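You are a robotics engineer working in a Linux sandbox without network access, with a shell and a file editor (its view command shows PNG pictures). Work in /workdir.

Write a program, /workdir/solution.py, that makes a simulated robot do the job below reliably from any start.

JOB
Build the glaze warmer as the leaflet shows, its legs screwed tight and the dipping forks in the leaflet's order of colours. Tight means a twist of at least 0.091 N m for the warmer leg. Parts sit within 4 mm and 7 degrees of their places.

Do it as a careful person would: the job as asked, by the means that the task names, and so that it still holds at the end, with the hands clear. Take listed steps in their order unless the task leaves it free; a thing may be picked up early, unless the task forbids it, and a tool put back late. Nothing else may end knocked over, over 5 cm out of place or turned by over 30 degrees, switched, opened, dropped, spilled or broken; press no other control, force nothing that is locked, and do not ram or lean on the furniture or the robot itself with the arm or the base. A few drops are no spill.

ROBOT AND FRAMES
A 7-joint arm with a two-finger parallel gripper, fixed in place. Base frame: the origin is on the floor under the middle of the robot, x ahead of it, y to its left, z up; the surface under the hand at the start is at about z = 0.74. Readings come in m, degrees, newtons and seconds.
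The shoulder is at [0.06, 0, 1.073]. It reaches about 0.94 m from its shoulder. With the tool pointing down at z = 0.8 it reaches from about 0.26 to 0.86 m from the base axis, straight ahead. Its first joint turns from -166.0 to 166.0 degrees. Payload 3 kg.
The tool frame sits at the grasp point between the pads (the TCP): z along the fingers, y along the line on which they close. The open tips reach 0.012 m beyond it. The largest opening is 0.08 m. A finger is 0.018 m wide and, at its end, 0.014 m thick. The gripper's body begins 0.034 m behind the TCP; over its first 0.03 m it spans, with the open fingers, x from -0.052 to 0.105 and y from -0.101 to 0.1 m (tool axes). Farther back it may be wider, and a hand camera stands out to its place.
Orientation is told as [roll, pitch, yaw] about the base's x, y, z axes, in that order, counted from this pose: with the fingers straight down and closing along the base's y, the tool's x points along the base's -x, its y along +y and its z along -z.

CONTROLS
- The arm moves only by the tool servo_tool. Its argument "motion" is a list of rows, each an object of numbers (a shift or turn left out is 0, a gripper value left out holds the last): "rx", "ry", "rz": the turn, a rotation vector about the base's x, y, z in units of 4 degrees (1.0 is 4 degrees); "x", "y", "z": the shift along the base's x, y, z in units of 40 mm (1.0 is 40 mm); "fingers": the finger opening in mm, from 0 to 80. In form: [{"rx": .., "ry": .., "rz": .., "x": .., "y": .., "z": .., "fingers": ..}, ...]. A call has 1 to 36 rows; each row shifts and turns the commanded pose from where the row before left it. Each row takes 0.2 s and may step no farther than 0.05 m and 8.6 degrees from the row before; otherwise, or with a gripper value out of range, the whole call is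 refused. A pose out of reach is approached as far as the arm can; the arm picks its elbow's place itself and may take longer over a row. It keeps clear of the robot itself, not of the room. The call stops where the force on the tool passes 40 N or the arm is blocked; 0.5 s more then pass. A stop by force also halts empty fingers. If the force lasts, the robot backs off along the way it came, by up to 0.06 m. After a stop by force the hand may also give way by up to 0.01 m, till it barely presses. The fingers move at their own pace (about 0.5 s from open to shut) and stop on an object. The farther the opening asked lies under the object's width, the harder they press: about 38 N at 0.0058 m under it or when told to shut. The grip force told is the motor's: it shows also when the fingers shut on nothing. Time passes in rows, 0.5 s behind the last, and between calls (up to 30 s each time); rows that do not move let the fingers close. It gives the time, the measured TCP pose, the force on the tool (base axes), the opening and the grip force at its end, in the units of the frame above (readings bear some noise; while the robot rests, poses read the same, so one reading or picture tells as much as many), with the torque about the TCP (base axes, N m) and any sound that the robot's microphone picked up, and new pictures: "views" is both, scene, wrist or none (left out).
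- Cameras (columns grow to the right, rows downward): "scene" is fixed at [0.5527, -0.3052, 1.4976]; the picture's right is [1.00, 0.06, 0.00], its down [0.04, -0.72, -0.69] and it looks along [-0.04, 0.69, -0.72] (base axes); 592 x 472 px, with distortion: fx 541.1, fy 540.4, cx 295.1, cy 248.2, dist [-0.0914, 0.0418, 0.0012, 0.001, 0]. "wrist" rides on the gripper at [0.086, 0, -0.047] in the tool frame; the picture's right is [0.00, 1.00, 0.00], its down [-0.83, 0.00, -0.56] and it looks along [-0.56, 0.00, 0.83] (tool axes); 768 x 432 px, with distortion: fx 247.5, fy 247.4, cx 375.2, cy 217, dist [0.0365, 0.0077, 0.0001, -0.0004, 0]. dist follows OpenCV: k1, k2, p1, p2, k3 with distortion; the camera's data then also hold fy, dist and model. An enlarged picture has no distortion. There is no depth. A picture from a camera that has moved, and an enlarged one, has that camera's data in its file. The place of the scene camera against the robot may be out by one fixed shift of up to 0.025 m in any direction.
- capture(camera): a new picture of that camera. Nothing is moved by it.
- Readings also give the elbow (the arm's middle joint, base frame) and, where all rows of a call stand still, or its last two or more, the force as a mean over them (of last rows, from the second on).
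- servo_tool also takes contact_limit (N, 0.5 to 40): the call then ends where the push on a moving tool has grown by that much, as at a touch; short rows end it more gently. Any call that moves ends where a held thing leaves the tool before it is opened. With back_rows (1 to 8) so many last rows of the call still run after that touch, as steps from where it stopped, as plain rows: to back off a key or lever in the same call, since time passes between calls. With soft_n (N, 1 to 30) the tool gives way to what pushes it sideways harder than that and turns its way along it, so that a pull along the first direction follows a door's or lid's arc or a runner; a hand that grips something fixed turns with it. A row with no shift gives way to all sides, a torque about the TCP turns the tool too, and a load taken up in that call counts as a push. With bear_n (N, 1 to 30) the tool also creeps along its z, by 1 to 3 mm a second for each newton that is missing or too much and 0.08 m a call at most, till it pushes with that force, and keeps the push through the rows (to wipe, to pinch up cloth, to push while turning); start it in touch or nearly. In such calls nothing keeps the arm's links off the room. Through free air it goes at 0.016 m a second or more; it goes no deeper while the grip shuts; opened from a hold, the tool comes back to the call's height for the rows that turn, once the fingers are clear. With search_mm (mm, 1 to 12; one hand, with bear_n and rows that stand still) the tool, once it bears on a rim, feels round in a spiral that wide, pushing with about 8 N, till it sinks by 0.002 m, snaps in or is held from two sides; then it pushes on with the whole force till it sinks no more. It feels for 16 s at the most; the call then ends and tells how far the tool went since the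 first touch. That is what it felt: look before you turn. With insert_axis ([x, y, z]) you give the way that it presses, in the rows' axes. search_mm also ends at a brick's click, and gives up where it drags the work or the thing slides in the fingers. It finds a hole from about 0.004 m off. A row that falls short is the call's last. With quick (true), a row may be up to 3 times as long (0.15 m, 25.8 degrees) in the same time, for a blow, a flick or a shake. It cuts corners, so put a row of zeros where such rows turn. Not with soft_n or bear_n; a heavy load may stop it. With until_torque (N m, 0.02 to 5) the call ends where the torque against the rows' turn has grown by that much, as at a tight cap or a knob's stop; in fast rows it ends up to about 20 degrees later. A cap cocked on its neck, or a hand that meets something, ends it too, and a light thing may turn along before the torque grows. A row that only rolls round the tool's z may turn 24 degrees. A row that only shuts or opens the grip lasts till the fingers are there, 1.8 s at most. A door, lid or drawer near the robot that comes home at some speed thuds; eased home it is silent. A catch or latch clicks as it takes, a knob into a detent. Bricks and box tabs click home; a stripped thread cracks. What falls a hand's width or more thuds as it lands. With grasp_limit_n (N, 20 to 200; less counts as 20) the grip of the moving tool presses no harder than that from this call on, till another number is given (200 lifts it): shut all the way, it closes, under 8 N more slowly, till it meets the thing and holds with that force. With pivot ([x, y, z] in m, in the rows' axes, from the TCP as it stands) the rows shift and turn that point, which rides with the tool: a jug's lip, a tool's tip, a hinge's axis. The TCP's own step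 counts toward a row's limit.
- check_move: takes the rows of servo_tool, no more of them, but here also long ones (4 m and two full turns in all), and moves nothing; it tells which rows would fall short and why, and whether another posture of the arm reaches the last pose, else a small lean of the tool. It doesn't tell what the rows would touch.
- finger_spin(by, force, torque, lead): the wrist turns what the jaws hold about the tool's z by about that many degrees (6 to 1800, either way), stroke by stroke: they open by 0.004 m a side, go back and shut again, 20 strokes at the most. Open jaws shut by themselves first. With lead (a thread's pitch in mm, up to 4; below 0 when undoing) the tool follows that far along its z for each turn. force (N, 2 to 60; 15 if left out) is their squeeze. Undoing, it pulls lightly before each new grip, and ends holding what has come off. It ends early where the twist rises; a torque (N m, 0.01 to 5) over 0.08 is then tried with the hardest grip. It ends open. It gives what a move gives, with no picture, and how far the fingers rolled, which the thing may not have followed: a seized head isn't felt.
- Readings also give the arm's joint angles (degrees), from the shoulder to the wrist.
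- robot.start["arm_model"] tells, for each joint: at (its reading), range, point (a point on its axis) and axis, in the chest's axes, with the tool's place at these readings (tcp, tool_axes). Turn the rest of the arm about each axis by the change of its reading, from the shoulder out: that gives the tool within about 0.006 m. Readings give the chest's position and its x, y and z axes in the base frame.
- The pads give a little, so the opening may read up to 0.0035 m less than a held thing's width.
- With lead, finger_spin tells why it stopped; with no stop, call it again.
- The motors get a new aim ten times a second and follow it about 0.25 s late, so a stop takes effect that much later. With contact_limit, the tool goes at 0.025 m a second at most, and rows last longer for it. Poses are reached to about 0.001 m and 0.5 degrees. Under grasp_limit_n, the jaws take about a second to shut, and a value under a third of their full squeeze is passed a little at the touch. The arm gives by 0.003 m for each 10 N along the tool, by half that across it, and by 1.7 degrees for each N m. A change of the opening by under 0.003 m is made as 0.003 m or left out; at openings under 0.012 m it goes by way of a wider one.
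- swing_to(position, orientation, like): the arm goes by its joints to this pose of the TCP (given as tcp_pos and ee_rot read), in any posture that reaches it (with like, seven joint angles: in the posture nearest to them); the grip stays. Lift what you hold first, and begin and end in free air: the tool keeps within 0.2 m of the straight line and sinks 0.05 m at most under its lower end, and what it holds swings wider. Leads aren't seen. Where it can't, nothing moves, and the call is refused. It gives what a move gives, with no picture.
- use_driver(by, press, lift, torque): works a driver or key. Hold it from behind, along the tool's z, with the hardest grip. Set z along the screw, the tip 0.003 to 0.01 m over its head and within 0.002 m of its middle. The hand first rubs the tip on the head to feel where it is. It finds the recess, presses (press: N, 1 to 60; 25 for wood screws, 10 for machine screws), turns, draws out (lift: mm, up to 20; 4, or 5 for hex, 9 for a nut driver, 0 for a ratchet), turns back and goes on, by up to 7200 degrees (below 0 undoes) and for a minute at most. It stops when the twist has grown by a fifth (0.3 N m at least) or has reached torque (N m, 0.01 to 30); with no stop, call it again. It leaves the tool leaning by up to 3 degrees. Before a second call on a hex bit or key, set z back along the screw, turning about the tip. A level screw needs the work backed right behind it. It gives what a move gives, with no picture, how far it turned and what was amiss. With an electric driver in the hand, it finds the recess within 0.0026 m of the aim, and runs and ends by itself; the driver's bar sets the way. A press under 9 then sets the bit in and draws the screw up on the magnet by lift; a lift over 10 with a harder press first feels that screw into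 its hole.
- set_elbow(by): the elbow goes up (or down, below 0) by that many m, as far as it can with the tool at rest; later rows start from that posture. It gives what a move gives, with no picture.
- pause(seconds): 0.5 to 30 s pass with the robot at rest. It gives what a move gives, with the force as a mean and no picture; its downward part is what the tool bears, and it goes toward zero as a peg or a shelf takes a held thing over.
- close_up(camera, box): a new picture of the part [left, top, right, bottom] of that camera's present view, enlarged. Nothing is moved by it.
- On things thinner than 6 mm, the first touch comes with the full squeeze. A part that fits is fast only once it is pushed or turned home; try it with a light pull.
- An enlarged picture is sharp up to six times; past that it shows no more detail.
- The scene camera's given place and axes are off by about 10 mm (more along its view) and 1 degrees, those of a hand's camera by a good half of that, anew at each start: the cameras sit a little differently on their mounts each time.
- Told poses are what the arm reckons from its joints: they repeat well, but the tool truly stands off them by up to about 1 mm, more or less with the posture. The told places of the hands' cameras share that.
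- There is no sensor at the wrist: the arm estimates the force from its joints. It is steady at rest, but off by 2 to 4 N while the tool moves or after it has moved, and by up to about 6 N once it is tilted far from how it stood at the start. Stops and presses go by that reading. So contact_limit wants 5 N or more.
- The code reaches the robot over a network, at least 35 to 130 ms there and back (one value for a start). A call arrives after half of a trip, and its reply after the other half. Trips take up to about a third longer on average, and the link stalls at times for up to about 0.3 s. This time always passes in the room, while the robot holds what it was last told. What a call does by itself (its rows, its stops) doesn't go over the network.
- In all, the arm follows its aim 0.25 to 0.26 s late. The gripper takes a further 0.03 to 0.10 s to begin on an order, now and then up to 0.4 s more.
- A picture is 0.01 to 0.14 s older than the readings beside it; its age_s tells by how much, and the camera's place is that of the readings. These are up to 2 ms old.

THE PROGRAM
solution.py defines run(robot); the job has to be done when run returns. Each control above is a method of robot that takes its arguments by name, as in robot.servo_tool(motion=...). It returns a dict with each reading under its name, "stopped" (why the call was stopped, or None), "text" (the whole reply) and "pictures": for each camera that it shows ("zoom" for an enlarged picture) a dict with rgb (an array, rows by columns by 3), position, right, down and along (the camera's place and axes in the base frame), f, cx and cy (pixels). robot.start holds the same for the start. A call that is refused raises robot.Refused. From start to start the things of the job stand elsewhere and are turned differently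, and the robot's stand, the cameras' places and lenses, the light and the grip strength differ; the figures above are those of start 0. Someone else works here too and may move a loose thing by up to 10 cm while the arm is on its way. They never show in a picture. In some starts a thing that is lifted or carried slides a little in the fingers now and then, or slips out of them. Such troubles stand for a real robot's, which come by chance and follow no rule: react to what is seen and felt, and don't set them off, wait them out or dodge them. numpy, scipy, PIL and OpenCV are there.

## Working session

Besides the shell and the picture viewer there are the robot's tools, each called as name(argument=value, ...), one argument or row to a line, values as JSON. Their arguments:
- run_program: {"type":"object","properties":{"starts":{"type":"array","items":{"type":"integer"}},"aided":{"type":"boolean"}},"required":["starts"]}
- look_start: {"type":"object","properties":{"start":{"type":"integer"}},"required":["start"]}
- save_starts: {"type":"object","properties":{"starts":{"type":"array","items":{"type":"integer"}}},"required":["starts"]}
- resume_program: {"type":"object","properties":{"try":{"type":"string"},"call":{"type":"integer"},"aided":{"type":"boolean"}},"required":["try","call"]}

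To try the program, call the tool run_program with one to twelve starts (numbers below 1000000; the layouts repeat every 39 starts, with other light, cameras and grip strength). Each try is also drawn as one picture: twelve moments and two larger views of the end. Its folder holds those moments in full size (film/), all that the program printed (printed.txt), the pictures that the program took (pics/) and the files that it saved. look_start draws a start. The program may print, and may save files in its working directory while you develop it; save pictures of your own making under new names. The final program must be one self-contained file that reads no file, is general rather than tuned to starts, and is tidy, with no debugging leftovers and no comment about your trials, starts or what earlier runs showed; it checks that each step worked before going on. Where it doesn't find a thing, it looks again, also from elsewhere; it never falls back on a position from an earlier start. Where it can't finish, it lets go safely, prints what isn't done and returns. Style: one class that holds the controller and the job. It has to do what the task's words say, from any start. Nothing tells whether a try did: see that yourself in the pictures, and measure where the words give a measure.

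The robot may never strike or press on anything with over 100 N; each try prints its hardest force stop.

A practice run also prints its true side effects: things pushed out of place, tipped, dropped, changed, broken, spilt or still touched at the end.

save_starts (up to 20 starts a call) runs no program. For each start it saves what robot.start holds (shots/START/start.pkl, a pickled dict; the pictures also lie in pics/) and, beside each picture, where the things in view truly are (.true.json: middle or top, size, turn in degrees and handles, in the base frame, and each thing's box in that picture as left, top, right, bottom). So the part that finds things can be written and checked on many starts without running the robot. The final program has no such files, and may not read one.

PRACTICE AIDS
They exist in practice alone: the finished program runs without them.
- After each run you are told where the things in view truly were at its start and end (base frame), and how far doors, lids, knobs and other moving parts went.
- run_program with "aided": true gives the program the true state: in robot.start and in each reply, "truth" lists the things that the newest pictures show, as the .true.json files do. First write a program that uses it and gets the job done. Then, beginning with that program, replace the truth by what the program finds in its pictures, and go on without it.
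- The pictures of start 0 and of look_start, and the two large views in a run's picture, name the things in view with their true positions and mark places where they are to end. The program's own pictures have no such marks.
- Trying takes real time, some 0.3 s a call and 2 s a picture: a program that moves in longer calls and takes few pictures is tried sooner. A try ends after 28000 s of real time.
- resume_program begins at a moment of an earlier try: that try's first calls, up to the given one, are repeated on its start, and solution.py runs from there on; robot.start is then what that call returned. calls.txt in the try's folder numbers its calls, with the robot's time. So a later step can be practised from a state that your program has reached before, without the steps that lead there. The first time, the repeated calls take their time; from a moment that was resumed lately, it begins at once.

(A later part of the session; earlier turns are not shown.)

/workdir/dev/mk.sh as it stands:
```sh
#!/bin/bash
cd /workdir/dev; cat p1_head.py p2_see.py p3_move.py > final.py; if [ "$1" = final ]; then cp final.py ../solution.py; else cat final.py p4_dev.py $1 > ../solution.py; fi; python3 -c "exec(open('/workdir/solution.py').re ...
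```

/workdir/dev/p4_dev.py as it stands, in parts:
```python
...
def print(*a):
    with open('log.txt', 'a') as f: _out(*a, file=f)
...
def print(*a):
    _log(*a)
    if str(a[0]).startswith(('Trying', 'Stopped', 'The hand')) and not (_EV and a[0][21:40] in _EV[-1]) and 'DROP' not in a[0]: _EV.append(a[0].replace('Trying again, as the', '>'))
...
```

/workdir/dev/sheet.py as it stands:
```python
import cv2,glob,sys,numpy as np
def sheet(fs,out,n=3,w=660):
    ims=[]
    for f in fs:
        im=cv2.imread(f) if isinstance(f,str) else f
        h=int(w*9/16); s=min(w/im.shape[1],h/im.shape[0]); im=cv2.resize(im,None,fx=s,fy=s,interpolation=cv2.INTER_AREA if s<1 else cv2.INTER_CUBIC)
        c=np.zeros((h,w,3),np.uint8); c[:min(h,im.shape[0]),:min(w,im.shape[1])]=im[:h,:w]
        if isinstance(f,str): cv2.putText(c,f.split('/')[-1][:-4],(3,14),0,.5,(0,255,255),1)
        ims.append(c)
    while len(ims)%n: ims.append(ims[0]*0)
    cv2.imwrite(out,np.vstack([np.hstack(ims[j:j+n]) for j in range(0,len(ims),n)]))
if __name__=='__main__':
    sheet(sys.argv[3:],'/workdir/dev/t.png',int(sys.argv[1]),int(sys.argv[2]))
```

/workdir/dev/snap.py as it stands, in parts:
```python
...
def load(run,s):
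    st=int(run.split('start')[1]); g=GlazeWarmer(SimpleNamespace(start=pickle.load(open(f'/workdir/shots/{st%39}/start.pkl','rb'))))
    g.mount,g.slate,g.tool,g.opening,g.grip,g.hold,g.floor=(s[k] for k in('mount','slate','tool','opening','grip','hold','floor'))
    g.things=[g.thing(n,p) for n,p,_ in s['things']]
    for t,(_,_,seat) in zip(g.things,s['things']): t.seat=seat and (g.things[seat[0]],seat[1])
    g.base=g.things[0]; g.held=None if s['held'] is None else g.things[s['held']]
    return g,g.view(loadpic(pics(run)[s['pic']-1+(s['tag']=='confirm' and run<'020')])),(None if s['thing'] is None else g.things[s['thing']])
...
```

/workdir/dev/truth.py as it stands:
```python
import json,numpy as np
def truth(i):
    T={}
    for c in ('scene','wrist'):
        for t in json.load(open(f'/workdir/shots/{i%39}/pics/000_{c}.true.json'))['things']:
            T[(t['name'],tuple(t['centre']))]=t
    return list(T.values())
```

```bash
cd /workdir; sed -n 104,330p runs/025_start47/log.txt | grep -v close_up | cut -c1-260
```

```text
  plan leg pick [138.79  45.     0.  ] put [166.52 -45.     0.  ] at z 46
  take leg at [534.1 483.  756.6] yaw -26.6 lean 90.0
   #62 t141 servo_tool 1 {} -> [518.4 495.8 805.3] [-0.1, 0.0, -41.3] F[-0.6, -0.6, -1.3] T[0.17, 0.02, 0.03] w21.8
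   #63 t149 servo_tool 36 {} -> [499.9 513.4 805.9] [0.0, 44.6, 137.3] F[-0.8, -0.6, 0.4] T[0.04, 0.01, -0.01] w25.9
   #64 t150 servo_tool 3 {} -> [499.4 513.4 805.2] [0.1, 45.1, 139.0] F[-0.3, -0.5, 0.6] T[0.04, 0.04, -0.01] w25.9
  settle_rod 1 share 0.96 misfit 9.0 [527.5 476.5 756.5] yaw -43.5 lean 89.8
   #66 t151 servo_tool 2 {} -> [494.6 507.8 805.2] [0.0, 44.7, 136.1] F[0.7, -0.3, 0.0] T[0.05, 0.02, -0.14] w25.9
  settle_rod 1 share 1.00 misfit 0.2 [527.4 476.5 756.4] yaw -43.5 lean 89.8
   #68 t152 servo_tool 1 {} -> [494.3 508.4 786.7] [0.0, 44.8, 136.6] F[-1.7, -0.9, 0.8] T[0.1, -0.21, 0.18] w25.9
   #69 t154 servo_tool 5 {'contact_limit': 8} -> [493.3 508.7 767.2] [0.0, 44.7, 136.6] F[-0.5, -0.4, 1.7] T[0.07, 0.03, 0.16] w25.9
   #70 t156 servo_tool 9 {'contact_limit': 6} -> [493.2 508.7 765. ] [0.0, 44.7, 136.7] F[-0.6, -0.6, 2.5] T[0.14, 0.03, 0.16] w25.9 STOP stopped in row 6: the force on the tool changed by as much as was asked; the commanded pose now lies on the row's line, as
   #71 t157 servo_tool 1 {} -> [493.2 508.8 765.1] [0.0, 44.7, 136.6] F[-0.4, 0.0, 2.4] T[0.13, 0.02, 0.16] w15.2
   #72 t158 servo_tool 4 {} -> [493.4 508.6 776.9] [0.0, 44.7, 136.7] F[-0.8, 0.5, -1.2] T[0.02, -0.08, 0.05] w15.2
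   #73 t159 servo_tool 2 {} -> [493.5 508.1 832.9] [0.0, 44.7, 136.7] F[-0.9, -0.3, -1.3] T[0.04, -0.13, 0.11] w15.2
  grip share 0.94 [27.3   0.86 39.02] axis [-40.46  -0.2 ]
  took True
   #75 t165 servo_tool 20 {} -> [490.2 392.6 828. ] [-0.2, -44.7, 166.3] F[-0.7, 0.9, -1.6] T[0.01, 0.02, 0.04] w15.2
  grip share 0.98 [28.48 -0.05 40.77] axis [-41.34  -0.06]
  support base n 160 share 0.99 shift [-0.52 -0.14  1.02] dyaw 0.03; held-seat [ 0.85  1.24 16.41] lean 1.48
   #77 t166 servo_tool 1 {} -> [490.3 391.8 829.2] [-0.1, -46.3, 166.5] F[-0.5, 0.5, -2.0] T[0.03, 0.16, -0.05] w15.2
  grip share 0.95 [29.01  0.03 39.74] axis [-41.71   0.01]
  support base n 168 share 0.99 shift [ 0.22 -0.19  1.21] dyaw -0.02; held-seat [ 0.44  0.5  18.  ] lean 0.42
  goal [489.86 391.3  811.2 ]
   #79 t168 servo_tool 4 {'contact_limit': 7} -> [489.9 391.  817.9] [-0.1, -46.3, 166.5] F[-1.1, -0.2, -0.1] T[0.14, -0.04, -0.05] w15.2
   #80 t170 servo_tool 6 {'contact_limit': 7} -> [490.4 391.4 811.6] [0.0, -46.3, 166.4] F[-1.0, 0.4, 1.6] T[-0.07, -0.08, -0.06] w15.2 STOP stopped in row 6: the force on the tool changed by as much as was asked; the commanded pose now lies on the row's line,
   #81 t171 servo_tool 1 {} -> [490.4 391.3 811.5] [0.0, -46.3, 166.4] F[-1.2, 0.2, 1.3] T[-0.03, -0.09, -0.04] w26.3
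   #82 t174 servo_tool 13 {} -> [480.9 394.  855.8] [0.1, 0.1, 163.2] F[-0.8, 0.6, 0.5] T[0.01, 0.01, -0.03] w26.3
   #83 t177 servo_tool 11 {'contact_limit': 8} -> [481.  392.9 812.5] [0.1, 0.1, 162.7] F[0.0, 0.3, 2.6] T[0.07, -0.01, -0.03] w26.3
   #84 t185 finger_spin 0 {'by': 150, 'force': 15, 'torque': 0.1365, 'lead': 1.0} -> [485.2 393.4 812.4] [0.0, 0.0, 12.7] F[-0.7, -0.1, -1.0] T[0.17, -0.01, -0.13] w25.4
      TEXT mean force: [-0.49, 0.12, -0.67] | fingers rolled: 150.0 | strokes: 2
   #85 t192 servo_tool 31 {} -> [485.5 393.4 812.5] [0.1, 0.0, 163.3] F[0.0, -0.1, -1.3] T[0.05, 0.07, 0.0] w25.4
   #86 t200 finger_spin 0 {'by': 150, 'force': 15, 'torque': 0.1365, 'lead': 1.0} -> [481.  391.9 813.1] [0.0, 0.0, 13.1] F[0.4, 0.6, 0.4] T[0.02, 0.2, -0.12] w25.4
      TEXT mean force: [0.18, 0.9, -0.02] | fingers rolled: 150.0 | strokes: 2
   #87 t207 servo_tool 30 {} -> [481.  391.7 812.9] [-0.1, -0.1, 163.3] F[-0.3, 0.9, 1.0] T[0.01, 0.05, -0.12] w25.4
   #88 t215 finger_spin 0 {'by': 150, 'force': 15, 'torque': 0.1365, 'lead': 1.0} -> [484.6 392.1 812.7] [0.0, -0.2, 13.2] F[0.4, 0.6, 0.9] T[-0.14, -0.11, -0.06] w25.4
      TEXT mean force: [0.38, 0.49, 0.9] | fingers rolled: 150.0 | strokes: 2
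   #89 t221 servo_tool 30 {} -> [484.6 391.9 812.7] [0.0, 0.1, 162.8] F[-0.6, -0.4, -1.3] T[0.06, -0.08, -0.04] w25.4
   #90 t229 finger_spin 0 {'by': 150, 'force': 15, 'torque': 0.1365, 'lead': 1.0} -> [481.5 391.4 813.1] [0.0, 0.0, 12.9] F[-0.5, -1.8, -1.5] T[0.14, -0.02, -0.18] w25.4
      TEXT mean force: [-0.56, -1.67, -1.83] | fingers rolled: 150.0 | strokes: 2
   #91 t236 servo_tool 31 {} -> [481.4 391.5 812.6] [0.1, -0.2, 163.2] F[0.9, -0.7, 0.2] T[0.14, 0.08, 0.03] w25.4
   #92 t244 finger_spin 0 {'by': 150, 'force': 15, 'torque': 0.1365, 'lead': 1.0} -> [484.  391.8 812.1] [0.1, -0.1, 13.1] F[-1.6, 0.3, 0.3] T[0.01, -0.06, -0.09] w25.4
      TEXT mean force: [-1.67, 0.38, 0.31] | fingers rolled: 150.0 | strokes: 2
   #93 t250 servo_tool 30 {} -> [484.2 392.  812.9] [0.1, 0.5, 163.0] F[0.7, -1.7, -0.4] T[0.12, 0.05, 0.03] w25.4
   #94 t259 finger_spin 0 {'by': 150, 'force': 15, 'torque': 0.1365, 'lead': 1.0} -> [482.1 391.3 812.2] [0.0, 0.0, 13.1] F[1.1, -0.3, 0.8] T[0.04, 0.14, -0.12] w25.4
      TEXT mean force: [0.87, -0.2, 0.74] | fingers rolled: 150.0 | strokes: 2
   #95 t265 servo_tool 30 {} -> [482.2 391.2 812.6] [0.0, -0.2, 162.9] F[-1.0, -0.8, 0.4] T[0.13, 0.04, -0.08] w25.4
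   #96 t273 finger_spin 0 {'by': 150, 'force': 15, 'torque': 0.1365, 'lead': 1.0} -> [483.6 391.4 812.3] [0.1, -0.2, 13.2] F[-1.0, 0.4, 0.3] T[0.03, -0.08, -0.12] w25.4
      TEXT mean force: [-1.05, 0.42, 0.31] | fingers rolled: 150.0 | strokes: 2
   #97 t280 servo_tool 30 {} -> [483.4 392.2 812.8] [0.0, 0.3, 163.2] F[-0.2, -1.1, -0.9] T[0.02, 0.01, -0.14] w25.4
   #98 t291 finger_spin 0 {'by': 150, 'force': 15, 'torque': 0.1365, 'lead': 1.0} -> [483.3 390.9 811.4] [0.0, 0.2, 138.6] F[0.7, -0.5, 0.1] T[0.0, 0.18, -0.08] w25.4 STOP the twist at the wrist rose to the torque asked for
      TEXT mean force: [0.58, -0.43, 0.01] | fingers rolled: 12.0 | strokes: 2 | stopped: the twist at the wrist rose to the torque asked for
   #99 t292 servo_tool 1 {} -> [483.3 391.  811.5] [0.0, 0.2, 138.6] F[0.6, -0.5, 0.0] T[0.0, 0.18, -0.08] w22.4
   #100 t293 servo_tool 3 {} -> [482.8 391.1 875.9] [0.0, 0.2, 138.6] F[-0.8, -0.2, -0.8] T[0.03, -0.04, -0.06] w22.4
  CONFIRM leg share 1.00 off [-0.93 -1.08  0.41] lean 0.1 dyaw 0.0 misfit 1.5
FIT leg real 247s
  plan leg pick [110.   0.   0.] put [46.53  0.    0.  ] at z 52
  take leg at [242.  483.9 758.5] yaw 0.0 lean 0.0
   #102 t296 servo_tool 10 {} -> [242.4 483.3 875.4] [-0.3, 0.1, 110.0] F[0.9, -0.7, 0.4] T[0.06, 0.0, -0.05] w26.3
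  settle leg share 1.00 shift [-1.31 -1.15  0.19]
   #104 t297 servo_tool 1 {} -> [240.8 483.7 857.8] [0.4, -0.1, 110.1] F[0.2, -0.4, -0.3] T[0.04, 0.02, -0.02] w26.3
   #105 t300 servo_tool 12 {'contact_limit': 8} -> [240.5 482.1 810.2] [0.0, 0.0, 109.7] F[0.4, 0.0, 1.5] T[0.01, 0.13, 0.06] w26.3
   #106 t301 servo_tool 1 {} -> [240.7 482.2 810.3] [0.0, 0.0, 109.7] F[1.1, 0.4, 1.5] T[0.01, 0.12, 0.08] w15.6
   #107 t303 servo_tool 4 {} -> [240.8 481.9 822.8] [0.0, 0.0, 109.7] F[0.9, -0.4, -2.0] T[0.05, 0.0, 0.02] w15.6
   #108 t304 servo_tool 1 {} -> [240.9 481.6 831.3] [0.0, 0.1, 109.7] F[0.5, -0.4, -1.9] T[0.02, 0.03, 0.05] w15.6
  grip share 0.96 [-0.22  0.98 51.28] axis [0.03 0.18]
  took True
   #110 t306 servo_tool 6 {} -> [365.3 379.1 832.1] [0.0, -0.3, 132.4] F[-0.9, 2.2, 0.0] T[-0.37, -0.08, -0.14] w27.6
!!leg DROP (lift 22 way 161)
Trying again, as the leg DROP.
   #111 t307 servo_tool 1 {} -> [365.6 379.3 832.2] [0.0, -0.3, 132.2] F[-0.3, 1.6, -0.4] T[-0.34, -0.06, -0.1] w35.6
   #112 t308 servo_tool 4 {} -> [364.8 380.2 949.3] [0.0, -0.3, 132.2] F[-0.8, 0.2, -0.2] T[0.04, -0.15, -0.09] w35.6
!!track_base from [420.6 391.8 764.6] yaw -43.5 lean 0.0
   #113 t309 servo_tool 4 {} -> [ 365.6  379.7 1049.9] [0.0, -0.3, 132.2] F[0.7, 0.6, -0.8] T[-0.02, 0.17, -0.19] w35.6
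   #114 t314 servo_tool 19 {} -> [ 406.7  297.1 1050.1] [0.2, 10.0, 46.5] F[-0.6, 0.2, -0.8] T[-0.01, -0.08, -0.03] w80.0
!!base [420.4 390.6 764.6] yaw -43.7 lean 0.0
   #116 t316 servo_tool 6 {} -> [327.5 334.1 988.9] [-0.2, 10.5, 51.0] F[0.0, -0.5, 0.3] T[0.0, 0.04, -0.01] w80.0
  detect_rod leg []
   #118 t317 servo_tool 1 {} -> [ 327.5  333.9 1006.7] [-0.2, 10.4, 51.0] F[-0.3, -1.3, -2.6] T[0.1, 0.06, -0.01] w80.0
   #119 t321 servo_tool 16 {} -> [ 398.6  321.8 1006.4] [0.3, 9.9, 121.4] F[-1.8, -0.6, 0.1] T[0.1, -0.2, 0.0] w80.0
  settle_rod 2 share 0.92 misfit 2.3 [289.2 441.6 766.7] yaw 143.8 lean 84.8
  settle_rod 2 share 0.89 misfit 4.7 [346.9 399.1 773.2] yaw 143.5 lean 95.4
  detect_rod leg ['[289.2 441.6 766.7] yaw 143.8 lean 84.8']
  plan leg pick [-36.21  29.83  -0.  ] put [ 46.26 -55.     0.  ] at z 56
  take leg at [289.2 441.6 766.7] yaw 143.8 lean 84.8
   #121 t330 servo_tool 36 {} -> [333.2 410.5 893.2] [-0.1, 29.9, -35.9] F[-0.3, -0.5, 0.5] T[0.11, -0.03, -0.07] w26.3
   #122 t332 servo_tool 3 {} -> [333.2 409.6 820.7] [-0.1, 29.8, -36.0] F[0.1, -0.2, 0.9] T[0.03, 0.04, 0.06] w26.3
  settle_rod 1 share 0.91 misfit 0.6 [289.4 441.7 767. ] yaw 143.9 lean 84.7
   #124 t332 servo_tool 1 {} -> [334.1 409.8 803. ] [-0.1, 29.8, -36.5] F[-0.8, -0.6, 0.1] T[0.07, 0.04, -0.25] w26.3
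   #125 t334 servo_tool 5 {'contact_limit': 8} -> [333.4 409.3 783.2] [-0.1, 29.8, -36.0] F[0.0, 0.4, 0.9] T[-0.04, 0.06, -0.07] w26.3
   #126 t336 servo_tool 9 {'contact_limit': 6} -> [333.7 409.2 781.1] [-0.1, 29.7, -36.0] F[0.3, 0.2, 1.1] T[-0.14, 0.13, -0.11] w26.3 STOP stopped in row 6: the force on the tool changed by as much as was asked; the commanded pose now lies on the row's line, 
   #127 t337 servo_tool 1 {} -> [333.7 409.2 781.1] [-0.1, 29.7, -36.0] F[0.3, 0.4, 0.8] T[-0.16, 0.13, -0.11] w15.1
   #128 t338 servo_tool 4 {} -> [333.4 409.4 792.7] [-0.1, 29.7, -36.1] F[-0.9, 0.3, -3.0] T[0.02, 0.17, -0.19] w15.1
   #129 t339 servo_tool 2 {} -> [332.8 409.7 841.9] [0.1, 29.4, -36.1] F[-0.5, -0.1, -2.4] T[0.11, 0.18, -0.23] w15.1
  grip share 0.97 [39.61  0.71 39.8 ] axis [-46.58  -0.14]
  took True
   #131 t348 servo_tool 25 {} -> [416.7 322.8 835.1] [-0.3, -54.2, 46.0] F[2.2, 0.3, 0.5] T[-0.09, 0.09, -0.19] w15.1
  grip share 0.95 [39.08  2.36 38.82] axis [-46.27  -0.3 ]
  support base n 295 share 0.99 shift [0.5  1.03 0.75] dyaw 0.13; held-seat [-1.08 -0.31 18.38] lean 0.37
  goal [417.78 323.11 816.72]
   #133 t350 servo_tool 4 {'contact_limit': 7} -> [417.7 323.6 828.3] [-0.3, -54.2, 46.0] F[2.1, 1.2, 0.2] T[-0.11, 0.24, -0.22] w15.1
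   #134 t353 servo_tool 10 {'contact_limit': 7} -> [418.9 324.  821.5] [-0.2, -54.2, 46.5] F[1.7, 1.5, -0.2] T[-0.15, 0.18, -0.34] w15.1
   #135 t365 servo_tool 2 {'bear_n': 8, 'search_mm': 3, 'insert_axis': [0, 0, -1]} -> [419.8 324.8 821.7] [-0.3, -53.7, 46.5] F[1.2, 1.2, -0.9] T[-0.12, 0.08, -0.3] w15.1
      TEXT mean force: [1.05, 1.07, -0.59] | out of reach, approached as far as the arm can: row 1, 2 (row 1: joint 5 at its end (1 is at the shoulder); short by 0.0 m and 0.0 degrees)
   #136 t367 servo_tool 3 {} -> [417.  322.5 833.2] [-0.3, -54.2, 46.3] F[3.3, 1.8, -1.9] T[-0.05, 0.25, -0.31] w15.1
  grip share 0.91 [39.29  2.39 38.96] axis [-46.43  -0.4 ]
  support base n 293 share 0.97 shift [ 0.03 -0.12  0.72] dyaw -0.01; held-seat [-0.89 -0.44 16.25] lean 0.23
  goal [417.89 322.94 816.95]
   #138 t369 servo_tool 3 {'contact_limit': 7} -> [418.9 323.1 824. ] [-0.3, -54.2, 46.2] F[2.7, 1.2, 0.2] T[-0.29, 0.32, -0.25] w15.1
   #139 t371 servo_tool 7 {'contact_limit': 7} -> [418.6 323.7 819.9] [-0.2, -53.6, 46.3] F[2.9, 1.0, 0.2] T[-0.13, 0.35, -0.27] w15.1
   #140 t383 servo_tool 2 {'bear_n': 8, 'search_mm': 3, 'insert_axis': [0, 0, -1]} -> [418.7 324.  818.8] [-0.2, -53.6, 46.2] F[2.7, 0.8, 0.5] T[-0.09, 0.36, -0.26] w15.1
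      TEXT mean force: [2.69, 0.82, 0.51] | out of reach, approached as far as the arm can: row 1, 2 (row 1: joint 5 at its end (1 is at the shoulder); short by 0.0 m and 0.0 degrees)
   #141 t384 servo_tool 3 {} -> [418.3 322.2 834.7] [-0.2, -54.0, 46.1] F[1.5, 1.2, -0.7] T[-0.12, 0.23, -0.39] w15.1
  grip share 0.93 [39.29  2.11 39.41] axis [-46.13  -0.51]
  support base n 295 share 0.98 shift [ 0.22 -0.17  0.52] dyaw -0.06; held-seat [ 0.46 -0.6  17.66] lean 0.54
  goal [417.84 322.8  817.04]
   #143 t386 servo_tool 3 {'contact_limit': 7} -> [417.7 322.7 826.8] [-0.2, -54.0, 46.1] F[1.0, 1.6, 0.7] T[-0.17, 0.26, -0.46] w15.1
   #144 t388 servo_tool 8 {'contact_limit': 7} -> [418.4 323.6 824.7] [-0.4, -54.0, 46.4] F[1.1, 1.3, -0.8] T[-0.09, 0.2, -0.43] w15.1
   #145 t400 servo_tool 2 {'bear_n': 8, 'search_mm': 3, 'insert_axis': [0, 0, -1]} -> [418.3 323.9 823.6] [-0.4, -54.0, 46.4] F[0.9, 1.4, -0.3] T[-0.18, 0.23, -0.38] w15.1
      TEXT mean force: [0.91, 1.46, -0.41] | out of reach, approached as far as the arm can: row 2 (row 2: joint 5 at its end (1 is at the shoulder); short by 0.0 m and 0.0 degrees)
   #146 t402 servo_tool 3 {} -> [418.1 322.9 834.9] [-1.0, -53.6, 46.5] F[2.4, 1.8, -1.6] T[-0.17, 0.36, -0.38] w15.1
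  grip share 0.93 [39.    2.31 39.46] axis [-46.14  -0.52]
  support base n 296 share 0.99 shift [-0.12  0.25  0.58] dyaw 0.04; held-seat [ 0.46 -0.46 17.93] lean 0.08
  goal [417.64 323.36 816.97]
   #148 t404 servo_tool 3 {'contact_limit': 7} -> [417.7 322.9 822.9] [-1.0, -53.6, 46.5] F[2.3, 1.8, -0.3] T[-0.2, 0.23, -0.3] w15.1
   #149 t406 servo_tool 6 {'contact_limit': 7} -> [418.5 324.8 819.7] [-1.0, -53.6, 46.5] F[2.9, 2.6, -0.4] T[-0.17, 0.2, -0.25] w15.1
   #150 t418 servo_tool 2 {'bear_n': 8, 'search_mm': 3, 'insert_axis': [0, 0, -1]} -> [418.6 324.8 819.2] [-1.0, -53.6, 46.5] F[3.0, 2.3, -0.8] T[-0.14, 0.24, -0.28] w15.1
      TEXT mean force: [2.98, 2.4, -0.84] | out of reach, approached as far as the arm can: row 1, 2 (row 1: joint 5 at its end (1 is at the shoulder); short by 0.0 m and 0.0 degrees)
Trying again, as the leg did not go into its seat.
   #151 t425 servo_tool 27 {} -> [331.6 408.4 798. ] [-0.6, 31.1, -36.1] F[0.6, 0.3, -1.2] T[0.02, 0.14, -0.18] w15.1
  grip share 0.92 [39.16  0.45 41.21] axis [-45.76  -0.24]
  support board n 0 share 0.00 shift [0. 0. 0.] dyaw 0.00; held-seat [-2.07 -0.94 15.93] lean 84.11
   #153 t426 servo_tool 1 {} -> [333.9 408.6 800.8] [-0.5, 31.5, -36.1] F[-0.3, 0.2, -2.3] T[0.12, 0.11, -0.15] w15.1
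  grip share 0.94 [39.32  0.69 40.95] axis [-45.69  -0.13]
  support board n 0 share 0.00 shift [0. 0. 0.] dyaw 0.00; held-seat [ 0.33 -0.42 19.42] lean 84.39
  goal [333.57 409.02 781.38]
   #155 t429 servo_tool 8 {'contact_limit': 6} -> [334.  408.9 781.5] [-0.6, 31.5, -36.1] F[-0.8, -0.6, 1.3] T[0.03, -0.17, -0.11] w15.1 STOP stopped in row 8: the force on the tool changed by as much as was asked; the commanded pose now lies on the row's line
   #156 t430 servo_tool 1 {} -> [333.2 409.7 781.3] [-0.6, 31.5, -36.1] F[-0.4, -0.2, 0.5] T[0.09, -0.11, -0.09] w22.1
   #157 t431 servo_tool 2 {} -> [333.2 409.2 820.6] [-0.5, 31.4, -36.1] F[0.3, 1.0, -1.3] T[0.06, 0.17, -0.09] w22.1
   #158 t432 servo_tool 1 {} -> [333.6 409.4 821.1] [-0.4, 32.0, -36.0] F[0.1, 1.3, -0.5] T[-0.03, 0.16, -0.13] w30.2
   #159 t434 servo_tool 5 {} -> [333.2 409.4 947.8] [-0.5, 31.9, -36.1] F[1.2, 0.4, -1.6] T[0.18, 0.26, -0.05] w30.2
!!track_base from [421.  391.5 764.6] yaw -43.6 lean 0.0
   #160 t435 servo_tool 4 {} -> [ 333.6  409.6 1051.6] [-0.5, 31.7, -36.2] F[1.2, 1.1, -0.7] T[-0.09, 0.14, -0.13] w30.2
   #161 t440 servo_tool 20 {} -> [ 406.7  297.8 1049.7] [0.1, 10.3, 46.2] F[-0.1, 0.9, -0.5] T[-0.14, 0.07, 0.12] w79.7
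!!base [420.7 390.6 764.6] yaw -43.8 lean 0.0
  plan leg pick [-36.15  29.65  -0.  ] put [ 46.22 -55.     0.  ] at z 56
  take leg at [289.4 441.7 767. ] yaw 143.9 lean 84.7
   #163 t447 servo_tool 25 {} -> [333.5 408.2 820.7] [-0.2, 29.4, -36.0] F[0.9, -0.2, 0.7] T[0.06, 0.12, -0.04] w26.5
  settle_rod 1 share 0.93 misfit 0.5 [289.5 441.6 767.2] yaw 144.2 lean 84.6
   #165 t448 servo_tool 1 {} -> [333.6 409.9 803.3] [-0.1, 29.9, -35.9] F[0.5, 0.3, 0.2] T[0.0, 0.12, -0.09] w26.5
   #166 t450 servo_tool 6 {'contact_limit': 8} -> [332.8 410.6 783.6] [-0.2, 29.4, -35.9] F[-0.3, 0.3, 0.2] T[-0.04, 0.02, -0.17] w26.5
   #167 t452 servo_tool 9 {'contact_limit': 6} -> [334.7 409.5 781.2] [-0.2, 29.4, -35.9] F[-1.1, -0.3, -0.4] T[-0.07, 0.01, -0.22] w26.5 STOP stopped in row 5: the force on the tool changed by as much as was asked; the commanded pose now lies on the row's lin
   #168 t453 servo_tool 1 {} -> [334.3 409.9 781.3] [-0.2, 29.4, -35.9] F[0.6, -1.6, -0.7] T[-0.07, 0.12, -0.21] w15.1
   #169 t454 servo_tool 4 {} -> [333.8 409.9 792.9] [-0.2, 29.3, -35.9] F[0.9, -0.4, -4.5] T[0.12, 0.25, -0.21] w15.1
   #170 t456 servo_tool 2 {} -> [334.  409.3 841. ] [-0.2, 29.3, -35.9] F[0.9, 1.5, -2.3] T[0.03, 0.22, -0.05] w15.1
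  grip share 0.92 [40.83  0.88 39.77] axis [-46.38   0.19]
  took True
   #172 t462 servo_tool 25 {} -> [417.2 323.3 837.7] [0.4, -53.7, 46.3] F[2.2, 1.3, -0.6] T[-0.07, 0.21, -0.33] w15.1
  grip share 0.85 [38.85  1.87 40.43] axis [-45.22   0.01]
  support base n 297 share 0.98 shift [0.15 0.85 0.84] dyaw 0.09; held-seat [ 0.12  1.03 20.07] lean 1.60
   #174 t464 servo_tool 1 {} -> [417.7 324.8 836.9] [0.0, -52.3, 46.7] F[2.0, 0.6, -1.6] T[0.08, 0.08, -0.32] w15.1
  grip share 0.95 [39.84  1.68 39.09] axis [-46.44   0.1 ]
  support base n 297 share 0.98 shift [0.14 0.34 0.7 ] dyaw 0.01; held-seat [-1.31 -0.27 19.21] lean 1.85
   #176 t466 servo_tool 1 {} -> [418.2 322.4 836.3] [-0.1, -54.2, 46.7] F[2.4, 1.6, -1.1] T[-0.07, 0.16, -0.38] w15.1
  grip share 0.92 [39.58  1.83 40.18] axis [-45.7    0.06]
  support base n 294 share 0.99 shift [ 0.01 -0.06  0.54] dyaw 0.01; held-seat [ 1.07 -0.46 18.59] lean 1.30
   #178 t467 servo_tool 1 {} -> [417.4 324.1 836.8] [-0.1, -53.0, 46.4] F[2.2, 1.1, -0.9] T[-0.09, 0.19, -0.39] w15.1
  grip share 0.95 [39.98  1.72 39.41] axis [-46.29   0.08]
  support base n 296 share 0.98 shift [-0.16 -0.16  0.68] dyaw -0.01; held-seat [-0.87 -0.15 18.91] lean 0.90
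   #180 t469 servo_tool 1 {} -> [418.3 323.4 836.6] [0.8, -53.5, 45.6] F[1.8, 0.7, -1.5] T[-0.09, 0.12, -0.44] w15.1
  goal [418.3  323.54 817.8 ]
   #181 t470 servo_tool 4 {'contact_limit': 7} -> [418.6 323.9 823.8] [0.7, -53.5, 45.6] F[2.0, 1.3, 0.2] T[-0.23, 0.13, -0.33] w15.1
   #182 t472 servo_tool 6 {'contact_limit': 7} -> [417.7 323.2 820.9] [0.6, -53.5, 45.7] F[1.8, 0.6, 0.6] T[-0.1, 0.16, -0.32] w15.1 STOP stopped in row 6: the force on the tool changed by as much as was asked; the commanded pose now lies on the row's line, as
   #183 t489 servo_tool 2 {'bear_n': 8, 'search_mm': 3, 'insert_axis': [0, 0, -1]} -> [416.6 320.5 819.1] [-0.2, -53.8, 48.1] F[6.1, -0.7, 7.5] T[-0.17, 0.09, -0.21] w15.1
      TEXT mean force: [2.81, 1.51, 7.23] | out of reach, approached as far as the arm can: row 2 (row 2: joint 5 at its end (1 is at the shoulder); short by 0.0 m and 0.0 degrees) | the tool went since the first touch: [-0.0012, -0.0028, -0.0014]
   #184 t491 servo_tool 1 {} -> [416.6 320.5 819.1] [-0.5, -53.9, 48.4] F[1.9, 0.5, 1.7] T[-0.23, 0.23, -0.27] w26.1
   #185 t496 servo_tool 22 {} -> [421.8 331.2 853.8] [0.0, 0.0, 121.5] F[-0.5, -0.4, -0.2] T[0.09, -0.03, -0.04] w26.1
   #186 t499 servo_tool 11 {'contact_limit': 8} -> [421.8 331.7 812.8] [0.0, 0.0, 122.5] F[-1.9, -0.9, 1.1] T[0.16, -0.14, -0.05] w26.1
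   #187 t501 finger_spin 0 {'by': 150, 'force': 15, 'torque': 0.1365, 'lead': 1.0} -> [421.9 331.6 813. ] [0.0, 0.0, 122.5] F[-1.8, -1.0, 1.2] T[0.17, -0.13, -0.05] w0.0 STOP the jaws are shut, and hold nothing
      TEXT mean force: [-1.79, -0.96, 1.1] | fingers rolled: 0.0 | strokes: 0 | stopped: the jaws are shut, and hold nothing
   #188 t502 servo_tool 1 {} -> [421.9 331.6 812.9] [0.0, 0.0, 122.5] F[-1.8, -0.9, 1.1] T[0.16, -0.13, -0.05] w22.0
   #189 t504 servo_tool 3 {} -> [421.3 331.7 875.8] [0.0, 0.0, 122.5] F[-0.2, -0.5, -2.0] T[0.05, 0.09, -0.06] w22.0
Trying again, as the leg did not come tight.
   #190 t504 servo_tool 1 {} -> [421.4 331.6 875.7] [0.0, 0.0, 122.5] F[-0.2, -0.6, -1.9] T[0.06, 0.09, -0.07] w30.0
   #191 t506 servo_tool 3 {} -> [421.2 331.5 948.7] [0.0, -0.1, 122.5] F[-0.4, -1.0, -1.6] T[0.05, -0.01, 0.06] w30.0
!!track_base from [420.8 391.5 764.6] yaw -43.7 lean 0.0
   #192 t507 servo_tool 4 {} -> [ 421.7  331.7 1050.6] [0.0, 0.0, 122.5] F[0.2, -0.8, -1.7] T[0.05, 0.15, -0.1] w30.0
   #193 t511 servo_tool 17 {} -> [ 405.7  297.3 1049.9] [0.0, 10.4, 46.6] F[-0.2, -0.8, -1.1] T[0.06, -0.03, 0.1] w80.0
!!base [420.3 390.6 764.6] yaw -43.8 lean 0.0
   #195 t513 servo_tool 1 {} -> [ 405.7  297.4 1049.9] [0.0, 10.4, 46.6] F[-0.3, -0.8, -1.1] T[0.06, -0.05, 0.11] w25.9
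   #196 t518 servo_tool 23 {} -> [422.4 329.2 855.4] [0.2, -0.1, 122.3] F[0.8, 0.6, 2.0] T[-0.1, 0.13, 0.08] w25.9
   #197 t521 servo_tool 11 {'contact_limit': 8} -> [420.8 331.  812.6] [0.2, -0.2, 122.3] F[-0.7, -1.1, 1.3] T[0.19, 0.01, 0.07] w25.9
   #198 t524 finger_spin 0 {'by': 150, 'force': 15, 'torque': 0.1365, 'lead': 1.0} -> [420.9 331.  812.6] [0.2, -0.2, 122.3] F[-0.6, -1.2, 1.3] T[0.19, 0.02, 0.07] w0.0 STOP the jaws are shut, and hold nothing
      TEXT mean force: [-0.56, -1.16, 1.23] | fingers rolled: 0.0 | strokes: 0 | stopped: the jaws are shut, and hold nothing
   #199 t525 servo_tool 1 {} -> [420.9 331.  812.6] [0.2, -0.2, 122.3] F[-0.6, -1.2, 1.2] T[0.18, 0.03, 0.06] w22.0
   #200 t526 servo_tool 3 {} -> [420.6 330.2 875.3] [-0.1, -0.2, 122.3] F[0.1, -1.3, -1.6] T[0.11, 0.09, -0.03] w22.0
Trying again, as the leg did not come tight.
   #201 t527 servo_tool 1 {} -> [420.7 330.2 875.2] [0.0, -0.2, 122.3] F[0.0, -1.4, -1.4] T[0.11, 0.09, -0.02] w30.0
   #202 t528 servo_tool 3 {} -> [420.6 330.7 948.6] [-0.1, -0.1, 122.3] F[-0.2, 0.1, -1.0] T[0.03, -0.09, -0.09] w30.0
!!track_base from [420.3 390.6 764.6] yaw -43.8 lean 0.0
   #203 t530 servo_tool 4 {} -> [ 420.6  330.2 1050.8] [-0.1, -0.1, 122.3] F[-0.1, -2.6, -1.6] T[0.25, 0.05, -0.12] w30.0
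```

```bash
cd /workdir; python3 -c "
import pickle,glob,numpy as np
s=pickle.load(open(sorted(glob.glob('shots/*/start.pkl'))[0],'rb'))
print([k for k in s]); m=s['arm_model']
print(m)
"; cat dev/ed.py; cat dev/snap.py | head -40; grep -n "!!\|Trying\|Stopped\|plan \|spot\|detect" runs/025_start1/log.txt | cut -c1-170 | tail -42
```

```text
['stopped', 'text', 'clock', 'tcp_pos', 'ee_rot', 'force', 'torque', 'gripper_width', 'finger_force', 'joint angles', 'elbow', 'chest position', 'chest axes', 'pictures', 'arm_model']
{'at': [44.38, -7.4, -0.04, 130.74, -0.02, 56.75, 44.5], 'range': [[-164.0, 164.0], [-99.0, 99.0], [-164.0, 164.0], [6.0, 174.0], [-164.0, 164.0], [-33.0, 179.0], [-209.0, 119.0]], 'point': [[0.06, 0.0, 0.0], [0.06, 0.0, 0.0], [0.0309, -0.0285, 0.3134], [0.0894, 0.0287, 0.324], [0.3513, 0.2846, 0.1818], [0.3513, 0.2846, 0.1818], [0.4141, 0.346, 0.0747]], 'axis': [[0.0, 0.0, 1.0], [-0.6994, 0.7147, 0.0], [-0.092, -0.0901, 0.9917], [-0.6989, 0.7152, 0.0001], [0.5974, 0.5839, -0.5497], [-0.6991, 0.7151, -0.0003], [-0.001, -0.0014, -1.0]], 'slides': [False, False, False, False, False, False, False], 'tcp': [0.414, 0.3459, -0.0253], 'tool_axes': [[-1.0, 0.0026, 0.001], [0.0026, 1.0, -0.0014], [-0.001, -0.0014, -1.0]]}
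import re
class F:
    def __init__(s,p): s.p='/workdir/dev/'+p; s.s=open(s.p).read()
    def __enter__(s): return s
    def __exit__(s,t,*a):
        if t is None: open(s.p,'w').write(s.s)
    def rep(s,a,b,n=1):
        assert s.s.count(a)>=1 and (n==0 or s.s.count(a)==n),(s.s.count(a),a)
        s.s=s.s.replace(a,b)
    def method(s,name,new):
        m=re.search(r'    def '+name+r'\(.*?(?=\n    def |\n    @|\n    # ----|\n\n\ndef |\Z)',s.s,re.S); assert m,name
        s.s=s.s[:m.start()]+(new.strip('\n')+'\n' if new.strip() else '')+s.s[m.end()+(0 if new.strip() else 1):]
    def func(s,name,new):
        m=re.search(r'^def '+name+r'\(.*?(?=\n\n\n|\Z)',s.s,re.S|re.M); assert m,name
        s.s=s.s[:m.start()]+new.strip('\n')+s.s[m.end():]
import sys,pickle,glob,time
exec(open('/workdir/dev/final.py').read())
from vis0 import loadpic
from sheet import sheet
from truth import truth
np.set_printoptions(suppress=True,precision=2,linewidth=200)
def snaps(run): return pickle.load(open(f'/workdir/runs/{run}/snaps.pkl','rb'))
def pics(run): return sorted(glob.glob(f'/workdir/runs/{run}/pics/*.png'),key=lambda f:int(f.split('/')[-1].split('_')[0]))[2:]
def load(run,s):
    st=int(run.split('start')[1]); g=GlazeWarmer(SimpleNamespace(start=pickle.load(open(f'/workdir/shots/{st%39}/start.pkl','rb'))))
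    g.mount,g.slate,g.tool,g.opening,g.grip,g.hold,g.floor=(s[k] for k in('mount','slate','tool','opening','grip','hold','floor'))
    g.things=[g.thing(n,p) for n,p,_ in s['things']]
    for t,(_,_,seat) in zip(g.things,s['things']): t.seat=seat and (g.things[seat[0]],seat[1])
    g.base=g.things[0]; g.held=None if s['held'] is None else g.things[s['held']]
    return g,g.view(loadpic(pics(run)[s['pic']-1+(s['tag']=='confirm' and run<'020')])),(None if s['thing'] is None else g.things[s['thing']])
def drawn(g,v,pairs,every=False):
    im=v.rgb[...,::-1].copy()
    for t,p in pairs:
        P=outline(t.kind,p,v.pose[:3,3])[0]
        for u in project(v,P if every else P[g.visible(v,t,p)]): cv2.circle(im,(int(u[0]*16),int(u[1]*16)),16,(0,255,0),-1,cv2.LINE_AA,4)
    return im
1393:  spot [769.9 192.9 756.2] yaw -56.3 lean 90.0
1394:  plan blue fork None
1395:  plan blue fork None
1396:  plan blue fork None
1397:  plan blue fork None
1398:  plan blue fork None
1399:  plan blue fork None
1400:  plan blue fork None
1401:  plan blue fork None
1402:  plan blue fork None
1403:Trying again, as the blue fork can't be reached.
1406:!!track_base from [524.5 356.1 765.3] yaw 132.0 lean 0.0
1411:!!base [515.2 347.7 765.3] yaw 132.0 lean 0.0
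1412:  plan blue fork None
1413:!!relay
1414:  spot [773.3 230.3 756.2] yaw -71.6 lean 90.0
1415:  plan blue fork None
1416:  plan blue fork None
1417:  plan blue fork None
1418:  plan blue fork None
1419:  plan blue fork None
1420:  plan blue fork None
1421:  plan blue fork None
1422:  plan blue fork None
1423:  plan blue fork None
1424:Trying again, as the blue fork can't be reached.
1427:!!track_base from [515.2 347.7 765.3] yaw 132.0 lean 0.0
1432:!!base [513.7 346.  765.3] yaw 131.9 lean 0.0
1433:  plan blue fork None
1434:!!relay
1435:  spot [773.3 230.3 756.2] yaw -71.6 lean 90.0
1436:  plan blue fork None
1437:  plan blue fork None
1438:  plan blue fork None
1439:  plan blue fork None
1440:  plan blue fork None
1441:  plan blue fork None
1442:  plan blue fork None
1443:  plan blue fork None
1444:  plan blue fork None
1445:Stopped, as the blue fork can't be reached. Not done: blue fork, green fork, yellow fork, pink fork.
1449:EVENTS #34 leg DROP (lift 23 way 210) | #61 search leg | #92 leg DROP (lift 23 way 99) | #102 relay | #132 leg slid [-1.  0.  2.] [ 0. -3. -0.] sh0.94 lift 27 way 31
```

```bash
cd /workdir; for s in 1 41 52; do echo == $s; grep -n "DROP (\|detect_rod.*\['" runs/025_start$s/log.txt | grep -v EVENTS | grep fork | cut -c1-170; ls runs/025_start$s/pics | tail -2; done; head -5 runs/025_start1/calls.txt | cut -c1-200; python3 dev/sheet.py 2 760 $(for s in 1 41 52 43; do ls runs/025_start$s/pics/*scene.png | tail -1; done)
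```

```text
== 1
1311:!!blue fork DROP (lift 95 way 201)
1330:  detect_rod blue fork ['[634.2 314.9 757.2] yaw 74.6 lean 92.0']
887_scene.json
887_scene.png
== 41
816:!!blue fork DROP (lift 91 way 269)
835:  detect_rod blue fork ['[544.  274.5 766.8] yaw 0.0 lean 0.0']
862:  detect_rod blue fork ['[542.9 276.  765.7] yaw 0.0 lean 0.0']
888:  detect_rod blue fork ['[542.8 276.1 765.5] yaw 0.0 lean 0.0']
911:  detect_rod blue fork ['[543.1 276.  765.7] yaw 0.0 lean 0.0']
936:  detect_rod blue fork ['[543.  276.2 765.6] yaw 0.0 lean 0.0']
959:  detect_rod blue fork ['[542.9 276.4 765.6] yaw 0.0 lean 0.0']
629_scene.json
629_scene.png
== 52
705:!!blue fork DROP (lift 90 way 90)
722:  detect_rod blue fork ['[708.1 145.  760.3] yaw 119.7 lean 93.9']
519_scene.json
519_scene.png
1 3.3 s servo_tool
2 3.3 s capture
3 4.4 s servo_tool
4 4.4 s close_up
5 6.0 s servo_tool
```

View /workdir/dev/t.png

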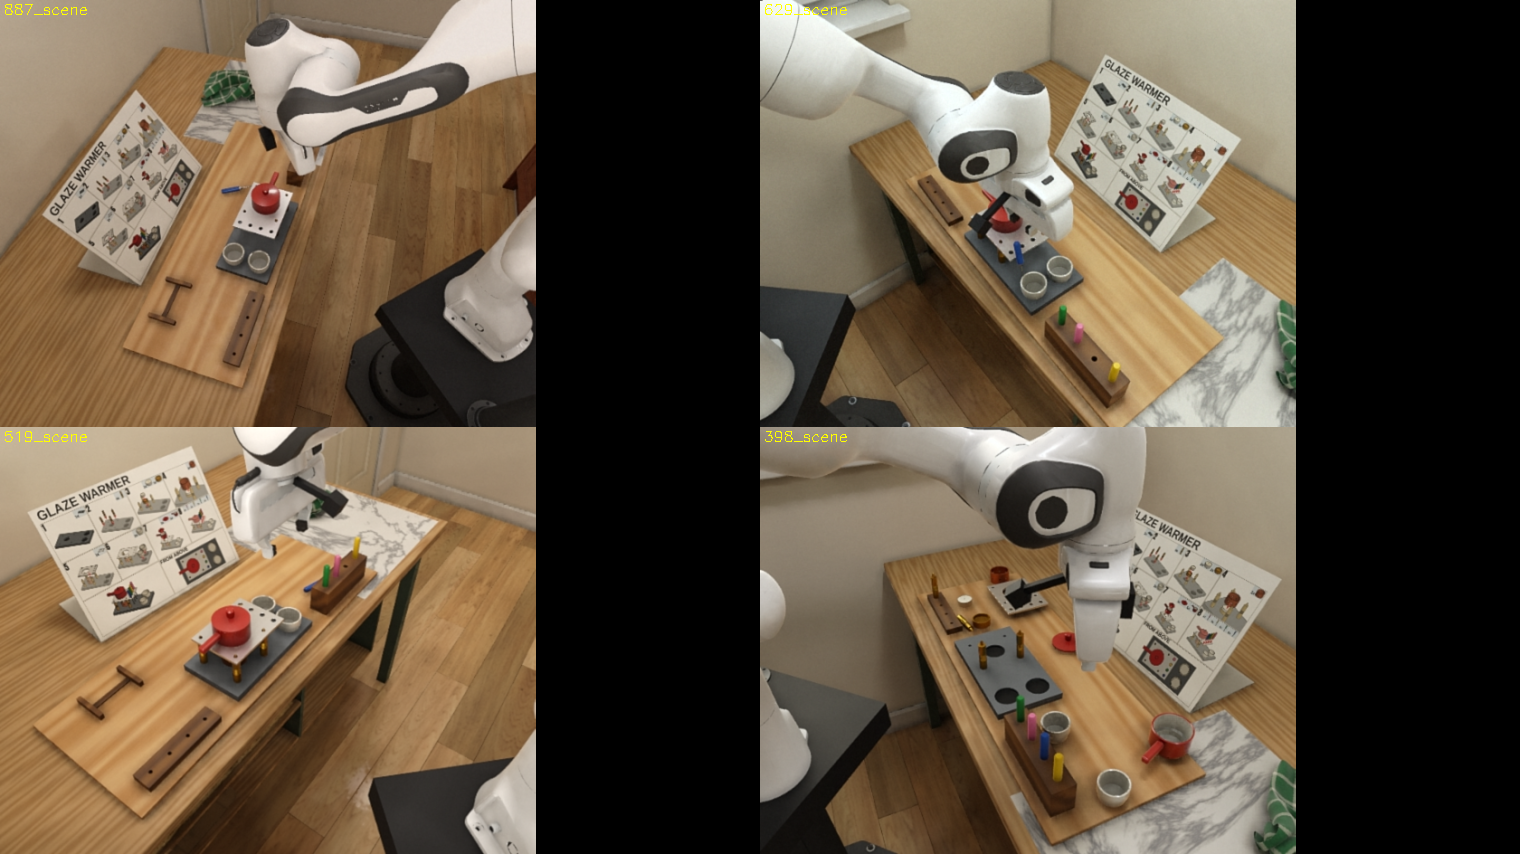

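```bash
cd /workdir; grep -H "^!!.*slipped out" runs/0[01]*/log.txt runs/02[01]*/log.txt | cut -c1-140; dev/mk.sh
```

```text
runs/020_start5/log.txt:!!leg slipped out of the fingers (lift 92 way 1)
runs/020_start9/log.txt:!!leg slipped out of the fingers (lift 26 way 326)
runs/020_start9/log.txt:!!leg slipped out of the fingers (lift 25 way 201)
runs/021_start18/log.txt:!!yellow fork slipped out of the fingers (lift 90 way 0)
runs/021_start20/log.txt:!!leg slipped out of the fingers (lift 22 way 213)
runs/021_start21/log.txt:!!holder slipped out of the fingers (lift 103 way 0)
runs/021_start27/log.txt:!!cup slipped out of the fingers (lift 33 way 71)
1547 ../solution.py
```

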